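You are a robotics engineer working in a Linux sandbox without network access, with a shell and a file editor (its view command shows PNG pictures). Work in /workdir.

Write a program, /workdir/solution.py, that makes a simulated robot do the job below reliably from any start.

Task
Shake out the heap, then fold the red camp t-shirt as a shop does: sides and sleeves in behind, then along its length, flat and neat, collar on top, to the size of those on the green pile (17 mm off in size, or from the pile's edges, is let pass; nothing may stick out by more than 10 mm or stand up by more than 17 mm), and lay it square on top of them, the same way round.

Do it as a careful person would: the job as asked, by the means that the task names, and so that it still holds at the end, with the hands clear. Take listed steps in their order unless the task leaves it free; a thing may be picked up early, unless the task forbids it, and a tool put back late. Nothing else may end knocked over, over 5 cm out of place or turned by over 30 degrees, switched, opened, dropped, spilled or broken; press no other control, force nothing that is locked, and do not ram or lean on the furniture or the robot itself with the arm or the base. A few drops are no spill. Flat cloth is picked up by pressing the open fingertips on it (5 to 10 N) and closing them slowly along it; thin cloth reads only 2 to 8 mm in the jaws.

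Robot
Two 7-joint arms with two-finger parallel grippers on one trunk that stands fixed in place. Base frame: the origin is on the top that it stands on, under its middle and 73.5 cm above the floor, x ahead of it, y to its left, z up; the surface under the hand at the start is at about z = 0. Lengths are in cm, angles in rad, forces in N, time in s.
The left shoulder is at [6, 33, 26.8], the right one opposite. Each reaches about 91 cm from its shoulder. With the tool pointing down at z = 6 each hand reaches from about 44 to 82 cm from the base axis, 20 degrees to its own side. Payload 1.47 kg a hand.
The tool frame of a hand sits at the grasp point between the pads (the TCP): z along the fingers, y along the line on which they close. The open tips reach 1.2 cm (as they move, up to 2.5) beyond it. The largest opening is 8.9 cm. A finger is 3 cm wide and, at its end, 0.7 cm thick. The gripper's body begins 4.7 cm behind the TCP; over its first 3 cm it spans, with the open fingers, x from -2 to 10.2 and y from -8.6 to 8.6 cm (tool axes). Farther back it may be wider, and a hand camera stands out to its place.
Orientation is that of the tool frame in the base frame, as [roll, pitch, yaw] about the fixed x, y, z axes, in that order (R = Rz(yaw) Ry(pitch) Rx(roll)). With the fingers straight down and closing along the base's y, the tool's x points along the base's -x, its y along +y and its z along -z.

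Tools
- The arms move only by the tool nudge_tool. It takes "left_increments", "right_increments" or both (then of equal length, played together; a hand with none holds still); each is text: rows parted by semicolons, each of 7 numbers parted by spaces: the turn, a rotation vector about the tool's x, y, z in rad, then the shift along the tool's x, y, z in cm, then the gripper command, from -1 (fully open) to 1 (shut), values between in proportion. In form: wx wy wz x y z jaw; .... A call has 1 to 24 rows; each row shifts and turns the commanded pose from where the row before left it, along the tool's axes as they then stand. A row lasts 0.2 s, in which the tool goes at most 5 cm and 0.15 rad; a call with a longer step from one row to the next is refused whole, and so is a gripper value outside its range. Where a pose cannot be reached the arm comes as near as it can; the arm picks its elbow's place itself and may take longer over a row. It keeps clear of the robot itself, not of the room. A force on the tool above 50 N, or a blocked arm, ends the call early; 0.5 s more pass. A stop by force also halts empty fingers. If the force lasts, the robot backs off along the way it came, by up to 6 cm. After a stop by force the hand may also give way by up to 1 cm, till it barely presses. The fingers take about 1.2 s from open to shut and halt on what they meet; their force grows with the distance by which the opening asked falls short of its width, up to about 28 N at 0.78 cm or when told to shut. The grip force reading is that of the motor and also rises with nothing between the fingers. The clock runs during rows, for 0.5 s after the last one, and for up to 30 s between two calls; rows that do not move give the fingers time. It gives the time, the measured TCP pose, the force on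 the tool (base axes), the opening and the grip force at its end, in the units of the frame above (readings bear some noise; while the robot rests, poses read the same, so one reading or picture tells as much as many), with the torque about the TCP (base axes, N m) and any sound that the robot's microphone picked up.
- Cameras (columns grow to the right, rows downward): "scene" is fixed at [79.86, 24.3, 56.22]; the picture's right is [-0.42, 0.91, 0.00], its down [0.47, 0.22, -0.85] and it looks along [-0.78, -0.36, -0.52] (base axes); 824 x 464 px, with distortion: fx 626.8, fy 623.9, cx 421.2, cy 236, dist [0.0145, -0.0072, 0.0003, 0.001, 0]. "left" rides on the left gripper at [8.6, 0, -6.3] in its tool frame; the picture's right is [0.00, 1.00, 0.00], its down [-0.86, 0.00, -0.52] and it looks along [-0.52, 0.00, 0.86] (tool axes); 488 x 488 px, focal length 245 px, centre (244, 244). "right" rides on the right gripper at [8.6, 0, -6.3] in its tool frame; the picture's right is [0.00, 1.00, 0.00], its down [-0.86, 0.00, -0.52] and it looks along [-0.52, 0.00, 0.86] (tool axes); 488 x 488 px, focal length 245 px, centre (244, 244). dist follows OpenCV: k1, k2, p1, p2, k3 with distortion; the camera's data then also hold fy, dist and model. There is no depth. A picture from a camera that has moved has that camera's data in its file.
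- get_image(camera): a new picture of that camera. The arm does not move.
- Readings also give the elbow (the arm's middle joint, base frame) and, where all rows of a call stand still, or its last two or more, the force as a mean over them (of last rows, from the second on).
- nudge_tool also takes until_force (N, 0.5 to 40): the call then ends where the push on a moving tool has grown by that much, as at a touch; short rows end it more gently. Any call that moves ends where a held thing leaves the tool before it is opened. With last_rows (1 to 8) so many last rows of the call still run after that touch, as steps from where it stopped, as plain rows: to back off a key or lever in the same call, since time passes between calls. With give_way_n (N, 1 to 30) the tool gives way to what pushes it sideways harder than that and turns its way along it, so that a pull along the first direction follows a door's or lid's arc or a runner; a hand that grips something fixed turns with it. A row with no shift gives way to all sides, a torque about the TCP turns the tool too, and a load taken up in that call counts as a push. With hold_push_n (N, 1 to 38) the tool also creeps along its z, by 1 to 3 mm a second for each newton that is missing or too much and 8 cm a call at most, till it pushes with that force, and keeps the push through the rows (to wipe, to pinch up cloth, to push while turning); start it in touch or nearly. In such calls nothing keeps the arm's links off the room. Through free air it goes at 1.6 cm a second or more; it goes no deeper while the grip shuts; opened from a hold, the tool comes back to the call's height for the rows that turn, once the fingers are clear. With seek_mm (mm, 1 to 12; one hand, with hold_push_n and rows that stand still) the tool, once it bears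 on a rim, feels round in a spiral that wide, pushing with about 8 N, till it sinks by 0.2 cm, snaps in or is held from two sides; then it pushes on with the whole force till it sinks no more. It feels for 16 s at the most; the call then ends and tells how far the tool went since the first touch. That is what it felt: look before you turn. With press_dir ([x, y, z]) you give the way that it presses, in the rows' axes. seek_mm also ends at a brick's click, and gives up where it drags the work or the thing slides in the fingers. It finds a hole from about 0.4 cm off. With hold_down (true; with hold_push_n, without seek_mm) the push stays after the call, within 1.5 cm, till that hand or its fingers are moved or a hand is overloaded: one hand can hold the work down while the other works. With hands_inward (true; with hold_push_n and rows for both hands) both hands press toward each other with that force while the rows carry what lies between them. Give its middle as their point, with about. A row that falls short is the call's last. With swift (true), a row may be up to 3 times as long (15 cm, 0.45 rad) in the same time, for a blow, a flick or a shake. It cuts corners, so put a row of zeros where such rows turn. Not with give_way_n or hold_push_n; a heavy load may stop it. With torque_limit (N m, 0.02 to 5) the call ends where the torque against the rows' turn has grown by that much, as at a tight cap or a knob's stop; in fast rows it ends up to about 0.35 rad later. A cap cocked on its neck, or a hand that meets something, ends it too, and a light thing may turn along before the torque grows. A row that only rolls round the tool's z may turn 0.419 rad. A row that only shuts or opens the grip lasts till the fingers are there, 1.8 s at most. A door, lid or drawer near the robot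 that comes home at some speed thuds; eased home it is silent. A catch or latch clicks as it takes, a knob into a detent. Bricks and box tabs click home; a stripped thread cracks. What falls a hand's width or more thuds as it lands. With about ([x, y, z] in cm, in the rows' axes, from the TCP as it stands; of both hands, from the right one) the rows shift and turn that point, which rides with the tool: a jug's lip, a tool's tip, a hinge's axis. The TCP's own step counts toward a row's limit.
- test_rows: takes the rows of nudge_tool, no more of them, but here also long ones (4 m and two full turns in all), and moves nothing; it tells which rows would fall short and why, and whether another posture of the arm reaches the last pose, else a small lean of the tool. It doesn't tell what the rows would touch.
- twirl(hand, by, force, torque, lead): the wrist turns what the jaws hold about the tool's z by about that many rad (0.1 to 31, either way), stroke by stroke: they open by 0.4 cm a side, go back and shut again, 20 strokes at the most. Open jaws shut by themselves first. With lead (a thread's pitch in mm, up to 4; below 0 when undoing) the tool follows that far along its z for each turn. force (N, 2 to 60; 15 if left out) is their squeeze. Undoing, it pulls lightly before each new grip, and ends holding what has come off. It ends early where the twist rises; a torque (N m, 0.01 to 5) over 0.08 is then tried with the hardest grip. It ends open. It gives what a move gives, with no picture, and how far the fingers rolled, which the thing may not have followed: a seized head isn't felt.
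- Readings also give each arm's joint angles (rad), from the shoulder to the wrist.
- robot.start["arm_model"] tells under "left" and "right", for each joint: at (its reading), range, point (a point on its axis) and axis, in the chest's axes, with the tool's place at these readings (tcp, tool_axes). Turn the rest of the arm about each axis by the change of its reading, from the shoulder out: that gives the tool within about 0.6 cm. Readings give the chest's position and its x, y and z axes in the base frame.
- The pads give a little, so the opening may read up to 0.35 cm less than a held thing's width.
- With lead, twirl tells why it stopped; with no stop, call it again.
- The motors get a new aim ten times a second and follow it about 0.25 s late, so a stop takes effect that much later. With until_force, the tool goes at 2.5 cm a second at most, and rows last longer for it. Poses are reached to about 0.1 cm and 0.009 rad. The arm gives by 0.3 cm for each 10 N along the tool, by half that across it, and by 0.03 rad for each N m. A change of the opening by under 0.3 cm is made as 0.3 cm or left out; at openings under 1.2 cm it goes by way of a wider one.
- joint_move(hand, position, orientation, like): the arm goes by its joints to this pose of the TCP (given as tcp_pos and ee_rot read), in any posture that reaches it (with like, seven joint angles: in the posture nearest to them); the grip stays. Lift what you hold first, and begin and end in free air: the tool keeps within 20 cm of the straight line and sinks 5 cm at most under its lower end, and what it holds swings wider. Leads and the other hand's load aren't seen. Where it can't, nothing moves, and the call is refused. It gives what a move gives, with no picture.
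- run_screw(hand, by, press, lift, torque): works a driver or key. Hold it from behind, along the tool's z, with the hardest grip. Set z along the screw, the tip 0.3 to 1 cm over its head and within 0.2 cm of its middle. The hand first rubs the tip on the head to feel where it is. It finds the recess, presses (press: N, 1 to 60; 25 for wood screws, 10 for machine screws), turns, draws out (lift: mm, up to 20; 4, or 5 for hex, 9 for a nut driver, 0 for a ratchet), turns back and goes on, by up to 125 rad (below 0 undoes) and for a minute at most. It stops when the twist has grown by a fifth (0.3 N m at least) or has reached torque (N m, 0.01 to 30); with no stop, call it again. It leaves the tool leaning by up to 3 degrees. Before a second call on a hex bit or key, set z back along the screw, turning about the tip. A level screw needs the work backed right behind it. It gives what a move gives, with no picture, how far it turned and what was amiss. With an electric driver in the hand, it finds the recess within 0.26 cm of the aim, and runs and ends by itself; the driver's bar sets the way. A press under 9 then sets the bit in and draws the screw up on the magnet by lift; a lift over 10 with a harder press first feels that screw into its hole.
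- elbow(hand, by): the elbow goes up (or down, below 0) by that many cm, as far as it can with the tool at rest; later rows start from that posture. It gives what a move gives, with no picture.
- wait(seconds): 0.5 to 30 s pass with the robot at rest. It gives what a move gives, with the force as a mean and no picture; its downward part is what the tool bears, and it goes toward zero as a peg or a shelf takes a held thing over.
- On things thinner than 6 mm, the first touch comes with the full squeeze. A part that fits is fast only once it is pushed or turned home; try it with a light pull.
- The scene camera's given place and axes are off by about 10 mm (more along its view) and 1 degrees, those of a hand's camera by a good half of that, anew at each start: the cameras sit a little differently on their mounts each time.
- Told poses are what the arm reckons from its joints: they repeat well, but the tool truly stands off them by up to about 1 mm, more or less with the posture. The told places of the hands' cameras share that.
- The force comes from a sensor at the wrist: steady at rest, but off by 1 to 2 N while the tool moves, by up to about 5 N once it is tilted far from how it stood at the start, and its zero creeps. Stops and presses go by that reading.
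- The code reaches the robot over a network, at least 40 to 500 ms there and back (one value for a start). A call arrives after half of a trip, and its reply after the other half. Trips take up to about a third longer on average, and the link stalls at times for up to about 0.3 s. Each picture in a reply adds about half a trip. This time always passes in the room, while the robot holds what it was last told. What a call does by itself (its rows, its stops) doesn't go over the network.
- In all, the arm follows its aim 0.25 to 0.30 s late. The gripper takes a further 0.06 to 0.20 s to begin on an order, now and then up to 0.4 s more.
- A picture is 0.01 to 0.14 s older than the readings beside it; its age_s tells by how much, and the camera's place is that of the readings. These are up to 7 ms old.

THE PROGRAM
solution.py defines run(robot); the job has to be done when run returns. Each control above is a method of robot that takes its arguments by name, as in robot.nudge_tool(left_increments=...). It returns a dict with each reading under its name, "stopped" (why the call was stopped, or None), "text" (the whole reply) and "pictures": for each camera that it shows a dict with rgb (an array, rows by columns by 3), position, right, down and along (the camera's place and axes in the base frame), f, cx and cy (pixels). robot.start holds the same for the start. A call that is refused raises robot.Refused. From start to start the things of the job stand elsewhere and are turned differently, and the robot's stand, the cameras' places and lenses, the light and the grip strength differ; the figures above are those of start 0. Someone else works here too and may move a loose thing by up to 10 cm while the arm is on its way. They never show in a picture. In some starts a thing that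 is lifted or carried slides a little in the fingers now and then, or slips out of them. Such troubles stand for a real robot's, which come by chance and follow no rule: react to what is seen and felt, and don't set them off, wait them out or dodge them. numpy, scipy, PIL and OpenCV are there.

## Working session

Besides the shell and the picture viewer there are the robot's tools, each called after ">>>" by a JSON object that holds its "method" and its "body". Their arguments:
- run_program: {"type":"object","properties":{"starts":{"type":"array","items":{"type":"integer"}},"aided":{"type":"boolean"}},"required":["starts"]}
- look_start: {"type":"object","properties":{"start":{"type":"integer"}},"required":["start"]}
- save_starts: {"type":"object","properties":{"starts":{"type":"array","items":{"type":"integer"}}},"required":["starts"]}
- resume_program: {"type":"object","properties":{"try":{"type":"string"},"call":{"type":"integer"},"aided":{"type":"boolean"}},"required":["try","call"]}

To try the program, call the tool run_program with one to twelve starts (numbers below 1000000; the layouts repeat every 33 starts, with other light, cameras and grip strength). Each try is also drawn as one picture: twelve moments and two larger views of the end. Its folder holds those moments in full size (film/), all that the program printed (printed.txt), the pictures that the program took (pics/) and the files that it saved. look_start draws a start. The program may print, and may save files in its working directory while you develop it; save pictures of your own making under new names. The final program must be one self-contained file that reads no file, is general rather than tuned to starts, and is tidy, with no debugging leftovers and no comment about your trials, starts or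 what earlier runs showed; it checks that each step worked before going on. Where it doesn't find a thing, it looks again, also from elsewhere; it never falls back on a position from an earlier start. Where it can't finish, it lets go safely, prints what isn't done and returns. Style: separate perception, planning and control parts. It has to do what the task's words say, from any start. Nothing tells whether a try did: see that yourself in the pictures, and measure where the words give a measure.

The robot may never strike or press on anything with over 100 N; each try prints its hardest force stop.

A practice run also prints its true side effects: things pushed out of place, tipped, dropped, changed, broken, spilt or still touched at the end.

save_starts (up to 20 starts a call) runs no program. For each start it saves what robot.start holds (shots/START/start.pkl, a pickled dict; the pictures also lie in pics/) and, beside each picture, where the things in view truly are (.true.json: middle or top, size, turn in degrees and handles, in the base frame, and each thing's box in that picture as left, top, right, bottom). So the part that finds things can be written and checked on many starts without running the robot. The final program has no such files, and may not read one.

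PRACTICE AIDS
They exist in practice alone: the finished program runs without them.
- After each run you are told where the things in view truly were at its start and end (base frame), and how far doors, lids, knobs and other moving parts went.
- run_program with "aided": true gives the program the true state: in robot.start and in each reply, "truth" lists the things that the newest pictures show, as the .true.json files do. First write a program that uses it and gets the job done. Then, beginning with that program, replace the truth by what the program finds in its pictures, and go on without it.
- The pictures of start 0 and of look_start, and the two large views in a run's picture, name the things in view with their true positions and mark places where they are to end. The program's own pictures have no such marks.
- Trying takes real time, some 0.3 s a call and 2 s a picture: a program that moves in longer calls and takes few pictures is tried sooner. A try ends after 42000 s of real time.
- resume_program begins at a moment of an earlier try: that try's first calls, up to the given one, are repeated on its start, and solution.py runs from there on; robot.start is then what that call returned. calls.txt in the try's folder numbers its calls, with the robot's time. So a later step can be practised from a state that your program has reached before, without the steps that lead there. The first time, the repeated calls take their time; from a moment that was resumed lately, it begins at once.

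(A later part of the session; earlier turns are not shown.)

```bash
cd /workdir && cat src/e_control.py src/f_job.py
```

```text
# ---------------------------------------------------------------- control

WIDEST = 8.9


class Arms:
    """Moves the hands through poses and notices stops and poses that were not reached."""

    def __init__(self, robot):
        self.robot, self.reply = robot, robot.start
        self.asked = {hand: self.gap(hand) if self.gap(hand) > 1.5 else 0.0 for hand in HANDS}

    def gap(self, hand):
        return self.reply[hand + "_finger_gap"]

    def force(self, hand):
        return np.array(self.reply[hand + "_wrist_force"], float)

    def pose(self, hand):
        """The measured pose, with the opening that was last asked for."""
        axes = Rotation.from_euler("xyz", self.reply[hand + "_ee_rot"]).as_matrix()
        tip = np.array(self.reply[hand + "_tcp_pos"], float) + FINGER * axes[:, 2]
        lean = unit(axes[:2, 2]) * math.acos(min(1.0, -axes[2, 2]))
        wound = easy_yaw(hand, tip) + SIDE[hand] * self.reply[hand + "_joint angles"][6]
        yaw = near_angle(heading(-(leaning(lean).T @ axes)[:2, 0]), wound, 2 * math.pi)
        return Pose(tip, yaw, lean, self.asked[hand])

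    def poses(self, hands):
        return {hand: self.pose(hand) for hand in hands}

    def track(self, legs, step, turn):
        """Each hand's poses, row by row. A leg maps hands to poses and may name its least "rows"."""
        track = {hand: [self.pose(hand)] for hand in HANDS if any(hand in leg for leg in legs)}
        for leg in legs:
            spans = {hand: (poses[-1], leg.get(hand, poses[-1])) for hand, poses in track.items()}
            rows = max([leg.get("rows", 1)] + [a.rows_to(b, step, turn) for a, b in spans.values()])
            for hand, (a, b) in spans.items():
                track[hand] += [a.blend(b, (i + 1) / rows) for i in range(rows)]
        return track

    @staticmethod
    def increments(track, first, last):
        def row(a, b):
            axes = a.axes()
            numbers = [*Rotation.from_matrix(axes.T @ b.axes()).as_rotvec(), *(axes.T @ (b.tcp() - a.tcp())),
                       np.clip(1 - 2 * b.gap / WIDEST, -1, 1)]
            return " ".join(f"{number:.5f}" for number in numbers)

        return {hand + "_increments": ";".join(map(row, poses[first:last], poses[first + 1:last + 1]))
                for hand, poses in track.items()}

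    def can_reach(self, legs):
        track = self.track([{hand: leg[hand] for hand in HANDS if hand in leg} for leg in legs], 200.0, 1.6)
        reply = self.robot.test_rows(**self.increments(track, 0, 24))
        return not any("fall short" in key for key in reply)

    def move(self, legs, step=4.6, turn=0.14, slack=1.5, **options):
        """Runs the legs; returns False where until_force ended them."""
        track = self.track(legs, step, turn)
        count = len(next(iter(track.values()))) - 1
        share = math.ceil(count / math.ceil(count / 24))
        for first in range(0, count, share):
            last = min(first + share, count)
            try:
                self.reply = self.robot.nudge_tool(**self.increments(track, first, last), **options)
            except self.robot.Refused as refusal:
                raise Setback(str(refusal)) from refusal
            self.asked.update({hand: poses[last].gap for hand, poses in track.items()})
            if self.reply["stopped"]:
                if "until_force" in options and "left the tool" not in self.reply["stopped"]:
                    return False
                raise Setback(self.reply["stopped"])
            for hand, poses in track.items():
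                if np.linalg.norm(self.pose(hand).tip - poses[last].tip) > slack:
                    raise Setback(f"the {hand} hand did not reach its place")
        return True

    def swing(self, hand, pose):
        """Takes a hand to a pose by the joints, elbow up, unless the arm finds no way."""
        try:
            self.reply = self.robot.joint_move(hand=hand, position=pose.tcp().tolist(), like=posture(hand, pose),
                                               orientation=Rotation.from_matrix(pose.axes()).as_euler("xyz").tolist())
        except self.robot.Refused:
            return
        if self.reply["stopped"]:
            raise Setback(self.reply["stopped"])

    def raise_elbows(self):
        for hand in HANDS:
            if abs(self.reply[hand + "_joint angles"][2]) > 0.8:
                with suppress(self.robot.Refused):
                    self.reply = self.robot.elbow(hand=hand, by=25)

    def picture(self, hand):
        return self.robot.get_image(camera=hand)["pictures"][hand]


class Hands(Arms):
    """The gestures with cloth: pinching, carrying, shaking, stretching and letting go."""

    def shut(self):
        return [hand for hand in HANDS if self.asked[hand] == 0]

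    def empty(self):
        return [hand for hand in self.shut() if self.gap(hand) < 0.12]

    def travel(self, leg):
        """Takes the free hands up and on to the given poses, or else aside; tells whether they got there."""
        free = self.poses(hand for hand in HANDS if hand not in self.shut())
        low = {hand: moved(hand, pose, z=CLEAR_HEIGHT - pose.tip[2])
               for hand, pose in free.items() if pose.tip[2] < CLEAR_HEIGHT - 2}
        if low:
            self.move([low], slack=math.inf)
        goals = {hand: leg.get(hand) or parked(hand) for hand in sorted(free, key=lambda hand: (hand in leg, -free[hand].tip[2]))}

        def away():
            return {hand: pose for hand, pose in goals.items() if self.pose(hand).rows_to(pose, 1.5, 0.1) > 1}

        for _ in range(2):
            for hand, pose in away().items():
                self.swing(hand, pose)
        if away() and self.can_reach([away()]):
            self.move([away()], slack=math.inf)
            self.raise_elbows()
        return not any(hand in leg for hand in away())

    def first_reachable(self, paths):
        for legs in paths:
            if self.can_reach(legs):
                return legs
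        raise Setback("the arms do not reach")

    def take(self, moves):
        """Pinches the cloth for the first move that is within reach, and gives that move's path."""
        for move in moves:
            if move.suits_wrists() and self.travel(move.overhead()) and self.can_reach(move.preview()):
                break
        else:
            raise Setback("the arms do not reach")
        self.move([move.hover(3.5), {"rows": 3, **move.hover()}])
        if any(self.force(hand)[2] > 6 for hand in move.pinches):
            raise Setback("a finger has met something hard")
        now = self.poses(move.pinches)
        shut = {hand: replace(pose, tip=pose.tip + move.pinches[hand].travel, gap=0.0) for hand, pose in now.items()}
        self.move([{"rows": 5, **now}, {"rows": 6, **shut}, {"rows": 1}], hold_push_n=7, slack=math.inf)
        held = self.poses(move.pinches)
        if self.empty() or any(self.gap(hand) > 1.6 for hand in held):
            self.open(held)
            raise Miss("the fingers did not get hold of the cloth")
        return move.path(held)

    def carry(self, legs, **options):
        finished = self.move(legs, **{"slack": 4.0, **options})
        if self.empty():
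            raise Setback("the shirt slipped out of the fingers")
        return finished

    def shake(self, stroke):
        up = self.poses(self.shut())
        down = {hand: moved(hand, pose, z=-stroke) for hand, pose in up.items()}
        self.carry([down, {"rows": 1}, up, {"rows": 1}] * 2, step=14.0, turn=0.4, swift=True)

    def width(self):
        return float(np.linalg.norm(self.pose(LEFT).xy - self.pose(RIGHT).xy))

    def stretch(self, widest):
        """Parts the hands until the cloth between them is just taut, or to the given width."""
        across, slack_forces = unit(self.pose(LEFT).xy - self.pose(RIGHT).xy), self.force(RIGHT) - self.force(LEFT)
        for _ in range(4):
            pull = (self.force(RIGHT) - self.force(LEFT) - slack_forces)[:2] @ across / 2
            spare = (widest - self.width()) / 2
            if pull > 0.8 or spare < 0.2:
                break
            self.carry([{hand: moved(hand, pose, SIDE[hand] * spare * across) for hand, pose in self.poses(HANDS).items()}],
                       step=0.4, until_force=1.8)
        return self.width()

    def open(self, hands):
        """Opens the fingers where they are and lifts them off."""
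        now = self.poses(hands)
        self.move([{"rows": 3, **{hand: pose.shifted(z=0.2, gap=3.0) for hand, pose in now.items()}},
                   {hand: moved(hand, pose, z=3.0, gap=3.0) for hand, pose in now.items()}], step=1.6, slack=math.inf)

    def pat(self, hand, poses):
        """Presses the fingertips lightly on each place in turn."""
        self.travel({hand: moved(hand, poses[0], z=CLEAR_HEIGHT - poses[0].tip[2])})
        for pose in poses:
            self.move([{hand: moved(hand, pose, z=z)} for z in (5.0, 2.4)], step=3.0)
            self.move([{hand: pose.shifted(z=-0.3)}], step=0.5, until_force=9)
            self.move([{hand: moved(hand, pose, z=5.0)}], step=3.0)

    def release(self, ways, steps):
        """Opens the fingers a little and takes them off the cloth, each hand its own way."""
        legs = [{"rows": 3}] + [{} for _ in steps[1:]]
        for hand, way in ways.items():
            options = list(retreats(hand, self.pose(hand), way, steps))
            for leg, part in zip(legs, next(filter(self.can_reach, options), options[-1])):
                leg.update(part)
        self.move(legs, step=1.6, slack=math.inf)
# ---------------------------------------------------------------- the job

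ATTEMPTS = 14
RIM = 0.45  # a folded shirt's rounded edges reach this far beyond what is seen of its top, and its collar three times as far


class Job:
    """The steps of the job. Each begins with a look that checks what the step before has left."""

    def __init__(self, robot):
        self.hands = Hands(robot)
        self.mounts = self.table = self.room = self.airing = self.folding = self.spread = self.view = None
        self.places = {}
        self.leeway = 1.0

    # looking

    def survey(self):
        pictures = []
        for leg in SURVEY:
            self.hands.travel(leg)
            pictures += [(hand, self.hands.picture(hand)) for hand in HANDS]
        self.mounts = calibrate(pictures)
        views = [View(hand, picture, self.mounts[hand]) for hand, picture in pictures]
        self.table = find_table(views)
        for colour in ("red", "green"):
            found = filter(None, (find_cloth(view, 4.0, colour, grow(self.table, 3)) for view in views))
            best = max(found, key=lambda cloth: (cloth.whole, area(cloth.mask)), default=None)
            self.places[colour] = best.middle() if best else np.array(LOOKOUTS[0], float)

    def look(self, xy, height, turn):
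        hand = LEFT if xy[1] > 14 or RIGHT in self.hands.shut() else RIGHT
        self.hands.travel({hand: view_pose((*xy, height), SIDE[hand] * math.pi + turn)})
        self.view = View(hand, self.hands.picture(hand), self.mounts[hand])
        return self.view

    def seek(self, colour, z, height, turn=0.0):
        """Finds a shirt from straight above, where it was last or else from other places."""
        for xy in [self.places[colour]] + LOOKOUTS:
            cloth = find_cloth(self.look(xy, height, turn), z, colour, grow(self.table, 6))
            for _ in range(2):
                if cloth and not (cloth.whole and np.linalg.norm(cloth.middle() - xy) < height / 7):
                    xy = cloth.middle()
                    cloth = find_cloth(self.look(xy, height, turn), z, colour, grow(self.table, 6))
            if cloth:
                self.places[colour] = np.asarray(xy, float)
                return cloth
        raise Lost(f"no {colour} cloth is to be seen on the table")

    def shirt(self, site, z, height=58.0):
        return self.seek("red", z, height, heading(site.ahead))

    def locate_pile(self):
        for turn in (0.0, 0.6, -0.6):
            cloth = self.seek("green", PILE_TOP - 0.6, 50.0, turn)
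            if cloth.whole and 280 < area(cloth.mask) < 520 and area(cloth.printed) > 25:
                box = cloth.folded_box()
                pile = Box(box.at(0, -RIM), box.ahead, box.width + 2 * RIM, box.length + 3 * RIM)
                if not self.room or pile.size_error(self.room.pile) < 1.2:
                    self.room = Room(self.table, pile)
                    return
        raise Setback("the top of the green pile is not in full view")

    def flat_shirt(self, sides=HANDS):
        """The shirt as it lies on its front at the folding site, and how much of its outline is in place."""
        cloth = self.shirt(self.folding, 0.5)
        share = 0.0
        hem = self.spread.frame() if self.spread else find_hem(cloth, -self.folding.ahead)
        if cloth.shows_front():
            raise Setback("the shirt lies on its back")
        if hem:
            self.spread, share = fit_spread(cloth, hem, self.table, sides)
        return cloth, share

    def demand(self, what, error, limit):
        """Asks for neatness; after each refusal the next folding is judged a little more mildly."""
        print(f"{what}: {error:.1f} cm off")
        if error > limit * self.leeway:
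            self.leeway += 0.15
            raise Setback(f"{what} is not neat enough")

    # opening out

    def take(self, moves):
        return self.hands.take(filter(self.room.spares_pile, moves))

    def persist(self, step, *arguments):
        """Repeats a step whose pinch has missed, each time deeper into the cloth."""
        for depth in (0.0, 0.5, 1.0):
            try:
                return step(*arguments, depth)
            except Miss:
                continue
        raise Setback("the fingers do not get hold of the cloth")

    def trail(self, depth):
        """Lifts the shirt by one tip, shakes it and trails it over the table. Tells whether that was a true corner."""
        cloth = self.shirt(self.airing, 1.0)
        corner, floor = self.room.first_grip(cloth, self.airing)
        self.hands.carry(self.take(bundle_lays(corner, self.airing, depth, floor)))
        self.hands.shake(12.0)
        self.hands.carry(trail_legs(self.airing, self.hands.pose(RIGHT).yaw), slack=10.0)
        self.places["red"] = self.airing.at(-4, 15)
        return area(cloth.mask) > 750

    def take_far_tip(self, depth):
        holding = self.hands.pose(RIGHT)
        view = self.look(self.airing.at(10, 15), 50.0, heading(self.airing.ahead))
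        cloth = find_cloth(view, 0.6, "red", grow(self.table, 6))
        if not cloth:
            raise Setback("the shirt has not come along")
        corner = cloth.corner(lambda points: np.linalg.norm(points - holding.xy, axis=1))
        self.hands.carry(self.take(tip_lifts(corner, holding, self.airing, depth)))

    def take_sleeves(self, depth):
        """The draped shirt's farthest tip is a sleeve; of its near corners the other sleeve is the farther from it."""
        cloth = self.shirt(self.airing, 0.6)
        far = cloth.corner(lambda points: self.airing.local(points)[:, 1] + 0.3 * np.abs(self.airing.local(points)[:, 0]))
        ends = [cloth.corner(lambda points: points @ (self.airing.outward(hand) - 0.5 * self.airing.ahead)) for hand in HANDS]
        near = max(ends, key=lambda end: np.linalg.norm(end[0] - far[0]))
        self.hands.carry(self.take(corner_lifts([far, near], self.airing, CORNER_HANG, depth)))

    def take_hem(self, depth):
        cloth = self.shirt(self.airing, 0.6)
        hem = find_hem(cloth, self.airing.ahead)
        if not hem:
            raise Setback("the hem does not lie free")
        self.hands.carry(self.take(hem_lifts(cloth, hem, self.folding, depth)))

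    def drape(self, site, widest, hang):
        """Stretches and shakes the shirt that hangs from both hands, and lays it down toward the robot."""
        width = self.hands.stretch(widest)
        self.hands.shake(7.0)
        self.hands.raise_elbows()
        self.hands.carry(lay_legs(site, self.hands.poses(HANDS), width, hang), step=3.6, slack=6.0)
        self.hands.release({hand: -site.ahead for hand in HANDS}, sweep_off(3.2))
        self.places["red"], self.spread = site.at(0, hang / 2), None

    def open_out(self):
        """From any state to one in which the hem lies free on the far side."""
        if not self.persist(self.trail):
            self.hands.release({RIGHT: self.airing.outward(RIGHT)}, sweep_off(2.0))
            self.persist(self.trail)
        self.persist(self.take_far_tip)
        self.drape(self.airing, 47.0, CORNER_HANG)
        cloth = self.shirt(self.airing, 0.6)
        if not find_hem(cloth, self.airing.ahead):
            if cloth.shows_front():
                raise Setback("the shirt would come to lie on its back")
            if area(cloth.mask) < 650:
                raise Setback("the shirt has not come open")
            self.persist(self.take_sleeves)
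            self.drape(self.airing, 47.0, CORNER_HANG)

    def pull_sleeves(self, depth):
        cloth, _ = self.flat_shirt()
        self.hands.carry(self.take(sleeve_pulls(cloth, self.spread, depth)), step=1.2)
        self.hands.release({hand: self.spread.frame().outward(hand) for hand in HANDS}, sweep_off(3.0))

    def smooth_out(self):
        """Draws the sleeves out where need be; tells whether the shirt then lies flat."""
        for least_cover in (0.93, 0.86, 0.8):
            cloth, share = self.flat_shirt()
            if share < 0.8:
                return False
            cover, length = sleeve_cover(cloth, self.spread), np.linalg.norm(self.spread.axes[1])
            print(f"laid out: {share:.2f} of the outline is in place, sleeves {cover:.2f}, length {length:.3f}")
            if length < 0.995:
                return False
            if cover > least_cover:
                return True
            if least_cover > 0.8:
                self.persist(self.pull_sleeves)
        return False

    def lay_flat(self):
        self.persist(self.take_hem)
        self.drape(self.folding, 28.8, HEM_HANG)
        if not self.smooth_out():
            raise Setback("the shirt does not lie flat")

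    # folding

    def fold_side(self, side, depth):
        half = self.room.pile.width / 2
        cloth, _ = self.flat_shirt(HANDS if side == RIGHT else [LEFT])
        if side == LEFT:
            self.demand("the first side", side_error(cloth, self.spread.frame(), RIGHT, half), 1.5)
        self.hands.carry(self.take(side_folds(cloth, self.spread, side, half, depth)), step=3.5)
        self.hands.release({hand: -self.spread.frame().outward(side) for hand in HANDS}, sweep_off(2.2))

    def strip(self):
        cloth = self.shirt(self.folding, 0.8)
        strip = find_strip(cloth, self.spread.frame().ahead)
        self.demand("the width", abs(strip.width - self.room.pile.width), 1.8)
        return cloth, strip

    def draw_in(self, depth):
        """Where the shoulders hang over the table's edge, draws the strip back."""
        cloth, strip = self.strip()
        hem = strip.at(0, -strip.length / 2)
        shoulders = np.array([hem + (LENGTH - 2) * strip.ahead + 7.5 * strip.outward(hand) for hand in HANDS])
        overhang = -sample(self.room.to_edge, shoulders).min()
        if overhang > 1.0:
            self.hands.carry(self.take(strip_draws(cloth, strip, overhang + 1.0, depth)), step=1.5)
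            self.hands.release({hand: -strip.ahead for hand in HANDS}, sweep_off(2.0))

    def fold_length(self, depth):
        cloth, strip = self.strip()
        self.hands.carry(self.take(length_folds(cloth, strip, self.room.pile.length, depth)), step=3.5)
        self.places["red"] = (self.hands.pose(LEFT).xy + self.hands.pose(RIGHT).xy) / 2 + 8 * strip.ahead
        self.hands.release({hand: -strip.ahead for hand in HANDS}, sweep_off(4.0))

    def packet(self, z):
        cloth = self.seek("red", z, 40.5 + z)
        if not cloth.shows_front():
            raise Setback("the shirt's front is not on top")
        packet = cloth.folded_box()
        self.demand("the size", packet.size_error(self.room.pile), 1.6)
        self.demand("an edge", cloth.jut(packet), 1.0)
        return cloth, packet

    def stack(self, depth):
        self.locate_pile()
        cloth, packet = self.packet(1.8)
        lift = self.take(packet_lifts(cloth, packet, depth))
        held, pile = self.hands.poses(HANDS), self.room.pile
        self.hands.carry(lift, step=3.5)
        legs = self.hands.first_reachable(stackings(packet, held, pile))
        self.places["red"] = pile.centre
        self.hands.carry(legs[:2], step=3.0)
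        self.hands.raise_elbows()
        self.hands.carry(legs[2:], step=2.0)
        self.hands.release({hand: pile.outward(hand) for hand in HANDS}, UNHOOK)

    def inspect(self):
        packet, pile = self.packet(PILE_TOP + 1.8)[1], self.room.pile
        if find_cloth(self.view, PILE_TOP, "green", grow(self.table, 6)):
            raise Setback("the shirt does not cover the pile")
        self.demand("the place on the pile", np.abs(pile.local(packet.corners()) - pile.local(pile.corners())).max(), 1.6)

    # the whole

    def attempt(self):
        if not self.room:
            self.locate_pile()
        self.airing = self.room.airing_site()
        self.open_out()
        with suppress(Setback):
            self.locate_pile()
        self.folding = self.room.folding_site()
        self.lay_flat()
        for side in (RIGHT, LEFT):
            self.persist(self.fold_side, side)
        self.persist(self.draw_in)
        self.persist(self.fold_length)
        self.persist(self.stack)
        self.inspect()
        self.hands.pat(*pats(self.room.pile))
        self.inspect()

    def put_down(self):
        """Lays down what the hands still hold and takes them clear."""
        holding = [hand for hand in self.hands.shut() if hand not in self.hands.empty()]
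        carrier = next((hand for hand in holding[::-1] if self.hands.pose(hand).tip[2] > 14), None)
        for _ in range(3):
            try:
                others = [hand for hand in self.hands.shut() if hand != carrier]
                if others:
                    self.hands.open(others)
                self.hands.travel({})
                if carrier in self.hands.shut():
                    self.hands.move(put_down_legs(carrier, self.hands.pose(carrier), self.airing), slack=math.inf)
                    self.hands.open([carrier])
                    self.places["red"] = self.airing.at(0, 15)
                return self.hands.travel({})
            except Setback as setback:
                print("While letting go:", setback)


def run(robot):
    job = Job(robot)
    try:
        job.survey()
        for _ in range(ATTEMPTS):
            try:
                job.attempt()
            except Setback as setback:
                print("Starting again:", setback)
                job.put_down()
            else:
                job.put_down()
                print("The red shirt lies folded on the green pile.")
                return
        print("Not done: the red shirt does not lie neatly folded on the green pile.")
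    except (Lost, Setback) as trouble:
        job.put_down()
        print(f"Not done, the shirt is not folded and stacked: {trouble}.")
```

>>> {"method": "resume_program", "body": {"try": "032_start62", "call": 140, "aided": true}}

```text
start 62: the program ran to its end; ended at 315 s after 19 calls; force stops 0; side effects: camp tee is still touched; picture: runs/033_start62/film.png
truly, at the start (base frame, cm): red camp t-shirt middle [50.3, 5.6, 2.9], its own corners (two of the hem, then the upper outer ends) [[44.6, 7.2, 0.1], [51.0, 8.1, 0.1], [57.6, 10.5, 0.2], [44.2, 1.1, 0.1]], the middle of its top edge [56.1, 6.2, 1.7], 20% lying open; folded green t-shirt middle [52.7, 46.8, 4.0], turned 78.0 degrees; folded green t-shirt middle [52.9, 46.8, 1.9], turned 75.0 degrees; shirt board middle [52.9, 46.5, 0.5], turned 77.0 degrees
truly, at the end (base frame, cm): red camp t-shirt middle [21.9, -13.8, 1.7], its own corners (two of the hem, then the upper outer ends) [[23.0, -27.4, 0.2], [17.5, -30.0, 0.3], [28.0, -25.4, 0.4], [8.7, -3.4, 1.7]], the middle of its top edge [29.6, -9.7, 1.6], 34% lying open
```

```bash
cd /workdir && ls runs/033_start62 runs/033_start62/* | head -60 && cat runs/033_start62/printed.txt | tail -40 && cat runs/033_start62/calls.txt | tail -25 | cut -c1-220
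```

```text
runs/033_start62/calls.txt
runs/033_start62/film.png
runs/033_start62/log.txt
runs/033_start62/printed.txt
runs/033_start62/rec.pkl
runs/033_start62/solution.py

runs/033_start62:
calls.txt
film
film.png
log.txt
pics
printed.txt
rec.pkl
solution.py

runs/033_start62/film:
00_0s.png
01_17s.png
02_40s.png
03_64s.png
04_83s.png
05_102s.png
06_132s.png
07_157s.png
08_189s.png
09_227s.png
10_268s.png
11_315s.png

runs/033_start62/pics:
173_right.json
173_right.png
174_right.json
174_right.png
176_right.json
176_right.png
135 280.4 s nudge_tool
136 281.9 s nudge_tool
137 284.5 s joint_move
138 287.0 s joint_move
139 287.2 s get_image
140 287.6 s get_image
141 287.9 s get_image
142 289.6 s joint_move
143 289.8 s get_image
144 291.9 s joint_move
145 295.2 s joint_move
146 295.4 s test_rows
147 295.6 s test_rows
148 295.8 s test_rows
149 296.0 s test_rows
150 296.2 s test_rows
151 298.9 s nudge_tool
152 302.5 s nudge_tool
153 306.6 s nudge_tool
154 310.9 s nudge_tool
155 311.1 s test_rows
156 311.4 s test_rows
157 311.6 s test_rows
158 311.7 s test_rows
159 314.6 s nudge_tool
```

View /workdir/runs/033_start62/film.png

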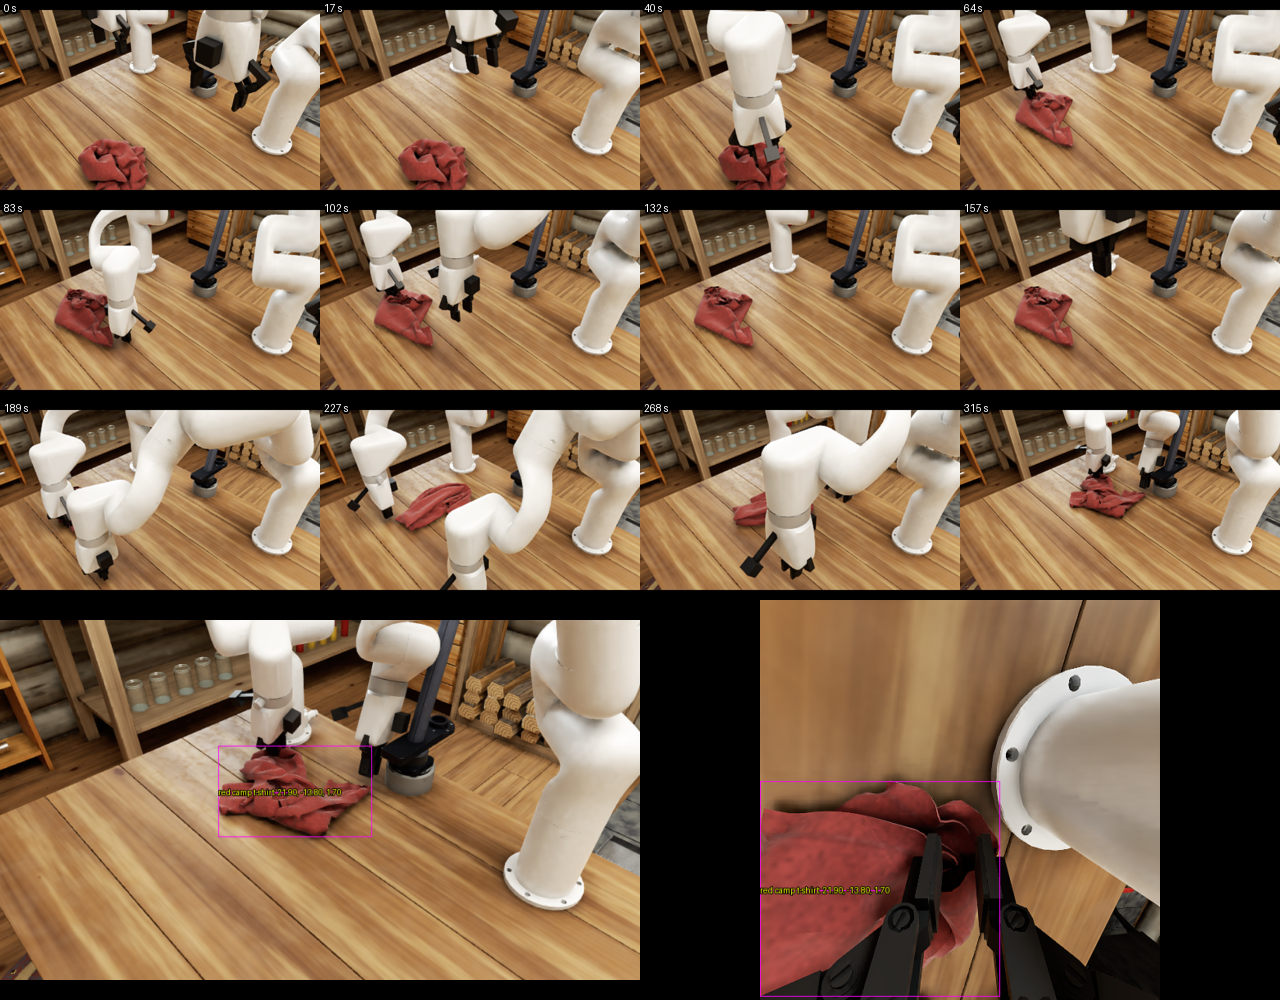

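```bash
cd /workdir && cat runs/033_start62/log.txt | cut -c1-220 | tail -40; echo; diff <(head -141 runs/032_start62/calls.txt) <(head -141 runs/033_start62/calls.txt) | head -60
```

```text
[1] look right seek/look [[[41.0, -15.2, 0.1], [39.0, -18.5, 0.2], [31.6, -23.3, 0.3], [35.1, 3.5, 0.3]], [22.6, -11.5, 0.4], 0.35, 5.4]
[2] travel/swing t=289.6 real=2 | l [27.0,47.0,30.5] F[-0.1,0.2,0.1] g2.0 e51 j0.0,-0.0 | r [22.1,-11.3,49.8] F[0.0,0.9,1.6] g2.03 e53 j0.3,0.8 
[3] look right seek/look [[[41.0, -15.2, 0.1], [39.0, -18.5, 0.2], [31.6, -23.3, 0.3], [35.1, 3.5, 0.3]], [22.6, -11.5, 0.4], 0.35, 5.4]
## the width: 6.2 cm off
[4] travel/swing t=291.9 real=5 | l [27.0,47.0,30.5] F[-0.1,0.3,-0.1] g2.0 e51 j0.0,-0.0 | r [41.1,-20.0,18.5] F[0.3,0.3,1.8] g2.03 e56 j0.2,1.6 
[5] travel/swing t=295.2 real=7 | l [34.9,1.3,18.5] F[0.0,0.4,-0.1] g2.0 e56 j0.0,-0.5 | r [41.1,-20.0,18.5] F[0.2,0.4,1.4] g2.03 e56 j0.2,1.6 
[6] test take/can_reach l (row 15: the arm would meet the robot's body; short by 1.2 cm and 0.017 rad; another posture of the arm reache r (row 13: the arm would meet the robot's body; short by 0.7 cm and 0.017 rad; no c
[7] test take/can_reach r (row 13: the arm would meet the robot's body; short by 1.0 cm and 0.035 rad; no clear posture reaches the last
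[8] test take/can_reach r (row 15: the arm would meet the robot's body; short by 2.1 cm and 0.07 rad; no clear posture reaches the last 
[9] test take/can_reach r (row 15: the arm would meet the robot's body; short by 2.1 cm and 0.07 rad; no clear posture reaches the last 
[10] test take/can_reach
[11] take/take t=298.9 real=22 | l [34.8,1.2,3.7] F[-0.3,0.3,0.0] g4.45 e54 j0.0,-0.5 | r [41.1,-20.0,3.7] F[0.1,0.3,1.2] g4.52 e56 j0.2,1.7 
[12] take/take t=302.5 real=66 | l [33.0,0.6,2.9] F[1.9,0.8,7.3] g0.31 e54 j0.0,-0.4 | r [39.2,-20.5,3.0] F[0.3,1.3,6.2] g0.36 e56 j0.2,1.7 
[13] fold_length/carry t=306.6 real=116 | l [31.5,0.3,18.5] F[0.0,0.2,-0.6] g0.31 e57 j0.1,-0.3 | r [37.2,-20.9,19.4] F[-0.2,0.7,1.0] g0.36 e55 j0.2,1.6 
[14] fold_length/carry t=310.9 real=165 | l [9.6,-5.3,3.7] F[-0.4,0.0,-0.3] g0.31 e55 j0.5,0.8 | r [15.6,-26.1,3.9] F[0.1,0.5,1.4] g0.36 e51 j-0.7,2.5 
[15] test release/can_reach
[16] test release/can_reach r (row 2: the arm would meet the robot's body; short by 2.3 cm and 0.07 rad; no clear posture reaches the last p
[17] test release/can_reach r (row 2: the arm would meet the robot's body; short by 1.0 cm and 0.017 rad; no clear posture reaches the last 
[18] test release/can_reach
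[19] fold_length/release t=314.6 real=202 | l [5.4,-6.3,4.4] F[-0.1,0.1,-0.7] g2.0 e53 j1.0,1.0 | r [14.4,-26.3,4.5] F[0.4,1.0,0.8] g1.95 e50 j-0.7,2.5 STOP stopped in row 8 (right hand): the arm was blocked (arm near th
## SETBACK stopped in row 8 (right hand): the arm was blocked (arm near the robot's body); the commanded pose is now the measured one

9,141c9,141
< 9 12.5 s test_rows
< 10 14.5 s nudge_tool
< 11 14.8 s get_image
< 12 15.1 s get_image
< 13 18.1 s joint_move
< 14 21.0 s joint_move
< 15 21.2 s get_image
< 16 21.5 s get_image
< 17 30.4 s joint_move
< 18 33.9 s joint_move
< 19 34.0 s get_image
< 20 36.8 s joint_move
< 21 39.6 s joint_move
< 22 39.8 s get_image
< 23 42.4 s joint_move
< 24 42.6 s test_rows
< 25 44.5 s nudge_tool
< 26 49.2 s nudge_tool
< 27 52.8 s nudge_tool
< 28 56.1 s nudge_tool
< 29 61.8 s nudge_tool
< 30 61.9 s test_rows
< 31 64.0 s nudge_tool
< 32 65.4 s nudge_tool
< 33 68.8 s joint_move
< 34 69.0 s get_image
< 35 70.4 s joint_move
< 36 70.6 s get_image
< 37 73.5 s joint_move
< 38 73.7 s test_rows
< 39 75.6 s nudge_tool
< 40 85.1 s nudge_tool
< 41 88.8 s nudge_tool
< 42 91.8 s nudge_tool
< 43 98.1 s nudge_tool
< 44 101.2 s joint_move
< 45 101.4 s get_image
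< 46 105.0 s joint_move
< 47 105.3 s test_rows
< 48 107.2 s nudge_tool
< 49 116.1 s nudge_tool
< 50 119.5 s nudge_tool
< 51 122.4 s nudge_tool
< 52 124.8 s nudge_tool
< 53 129.5 s nudge_tool
< 54 129.7 s test_rows
< 55 129.9 s test_rows
< 56 133.2 s nudge_tool
< 57 134.7 s nudge_tool
< 58 137.1 s joint_move
< 59 140.4 s joint_move
< 60 140.7 s get_image
< 61 141.1 s get_image
< 62 144.2 s joint_move
< 63 147.8 s joint_move
< 64 148.0 s test_rows
< 65 152.0 s nudge_tool
< 66 161.6 s nudge_tool
< 67 164.7 s nudge_tool
```

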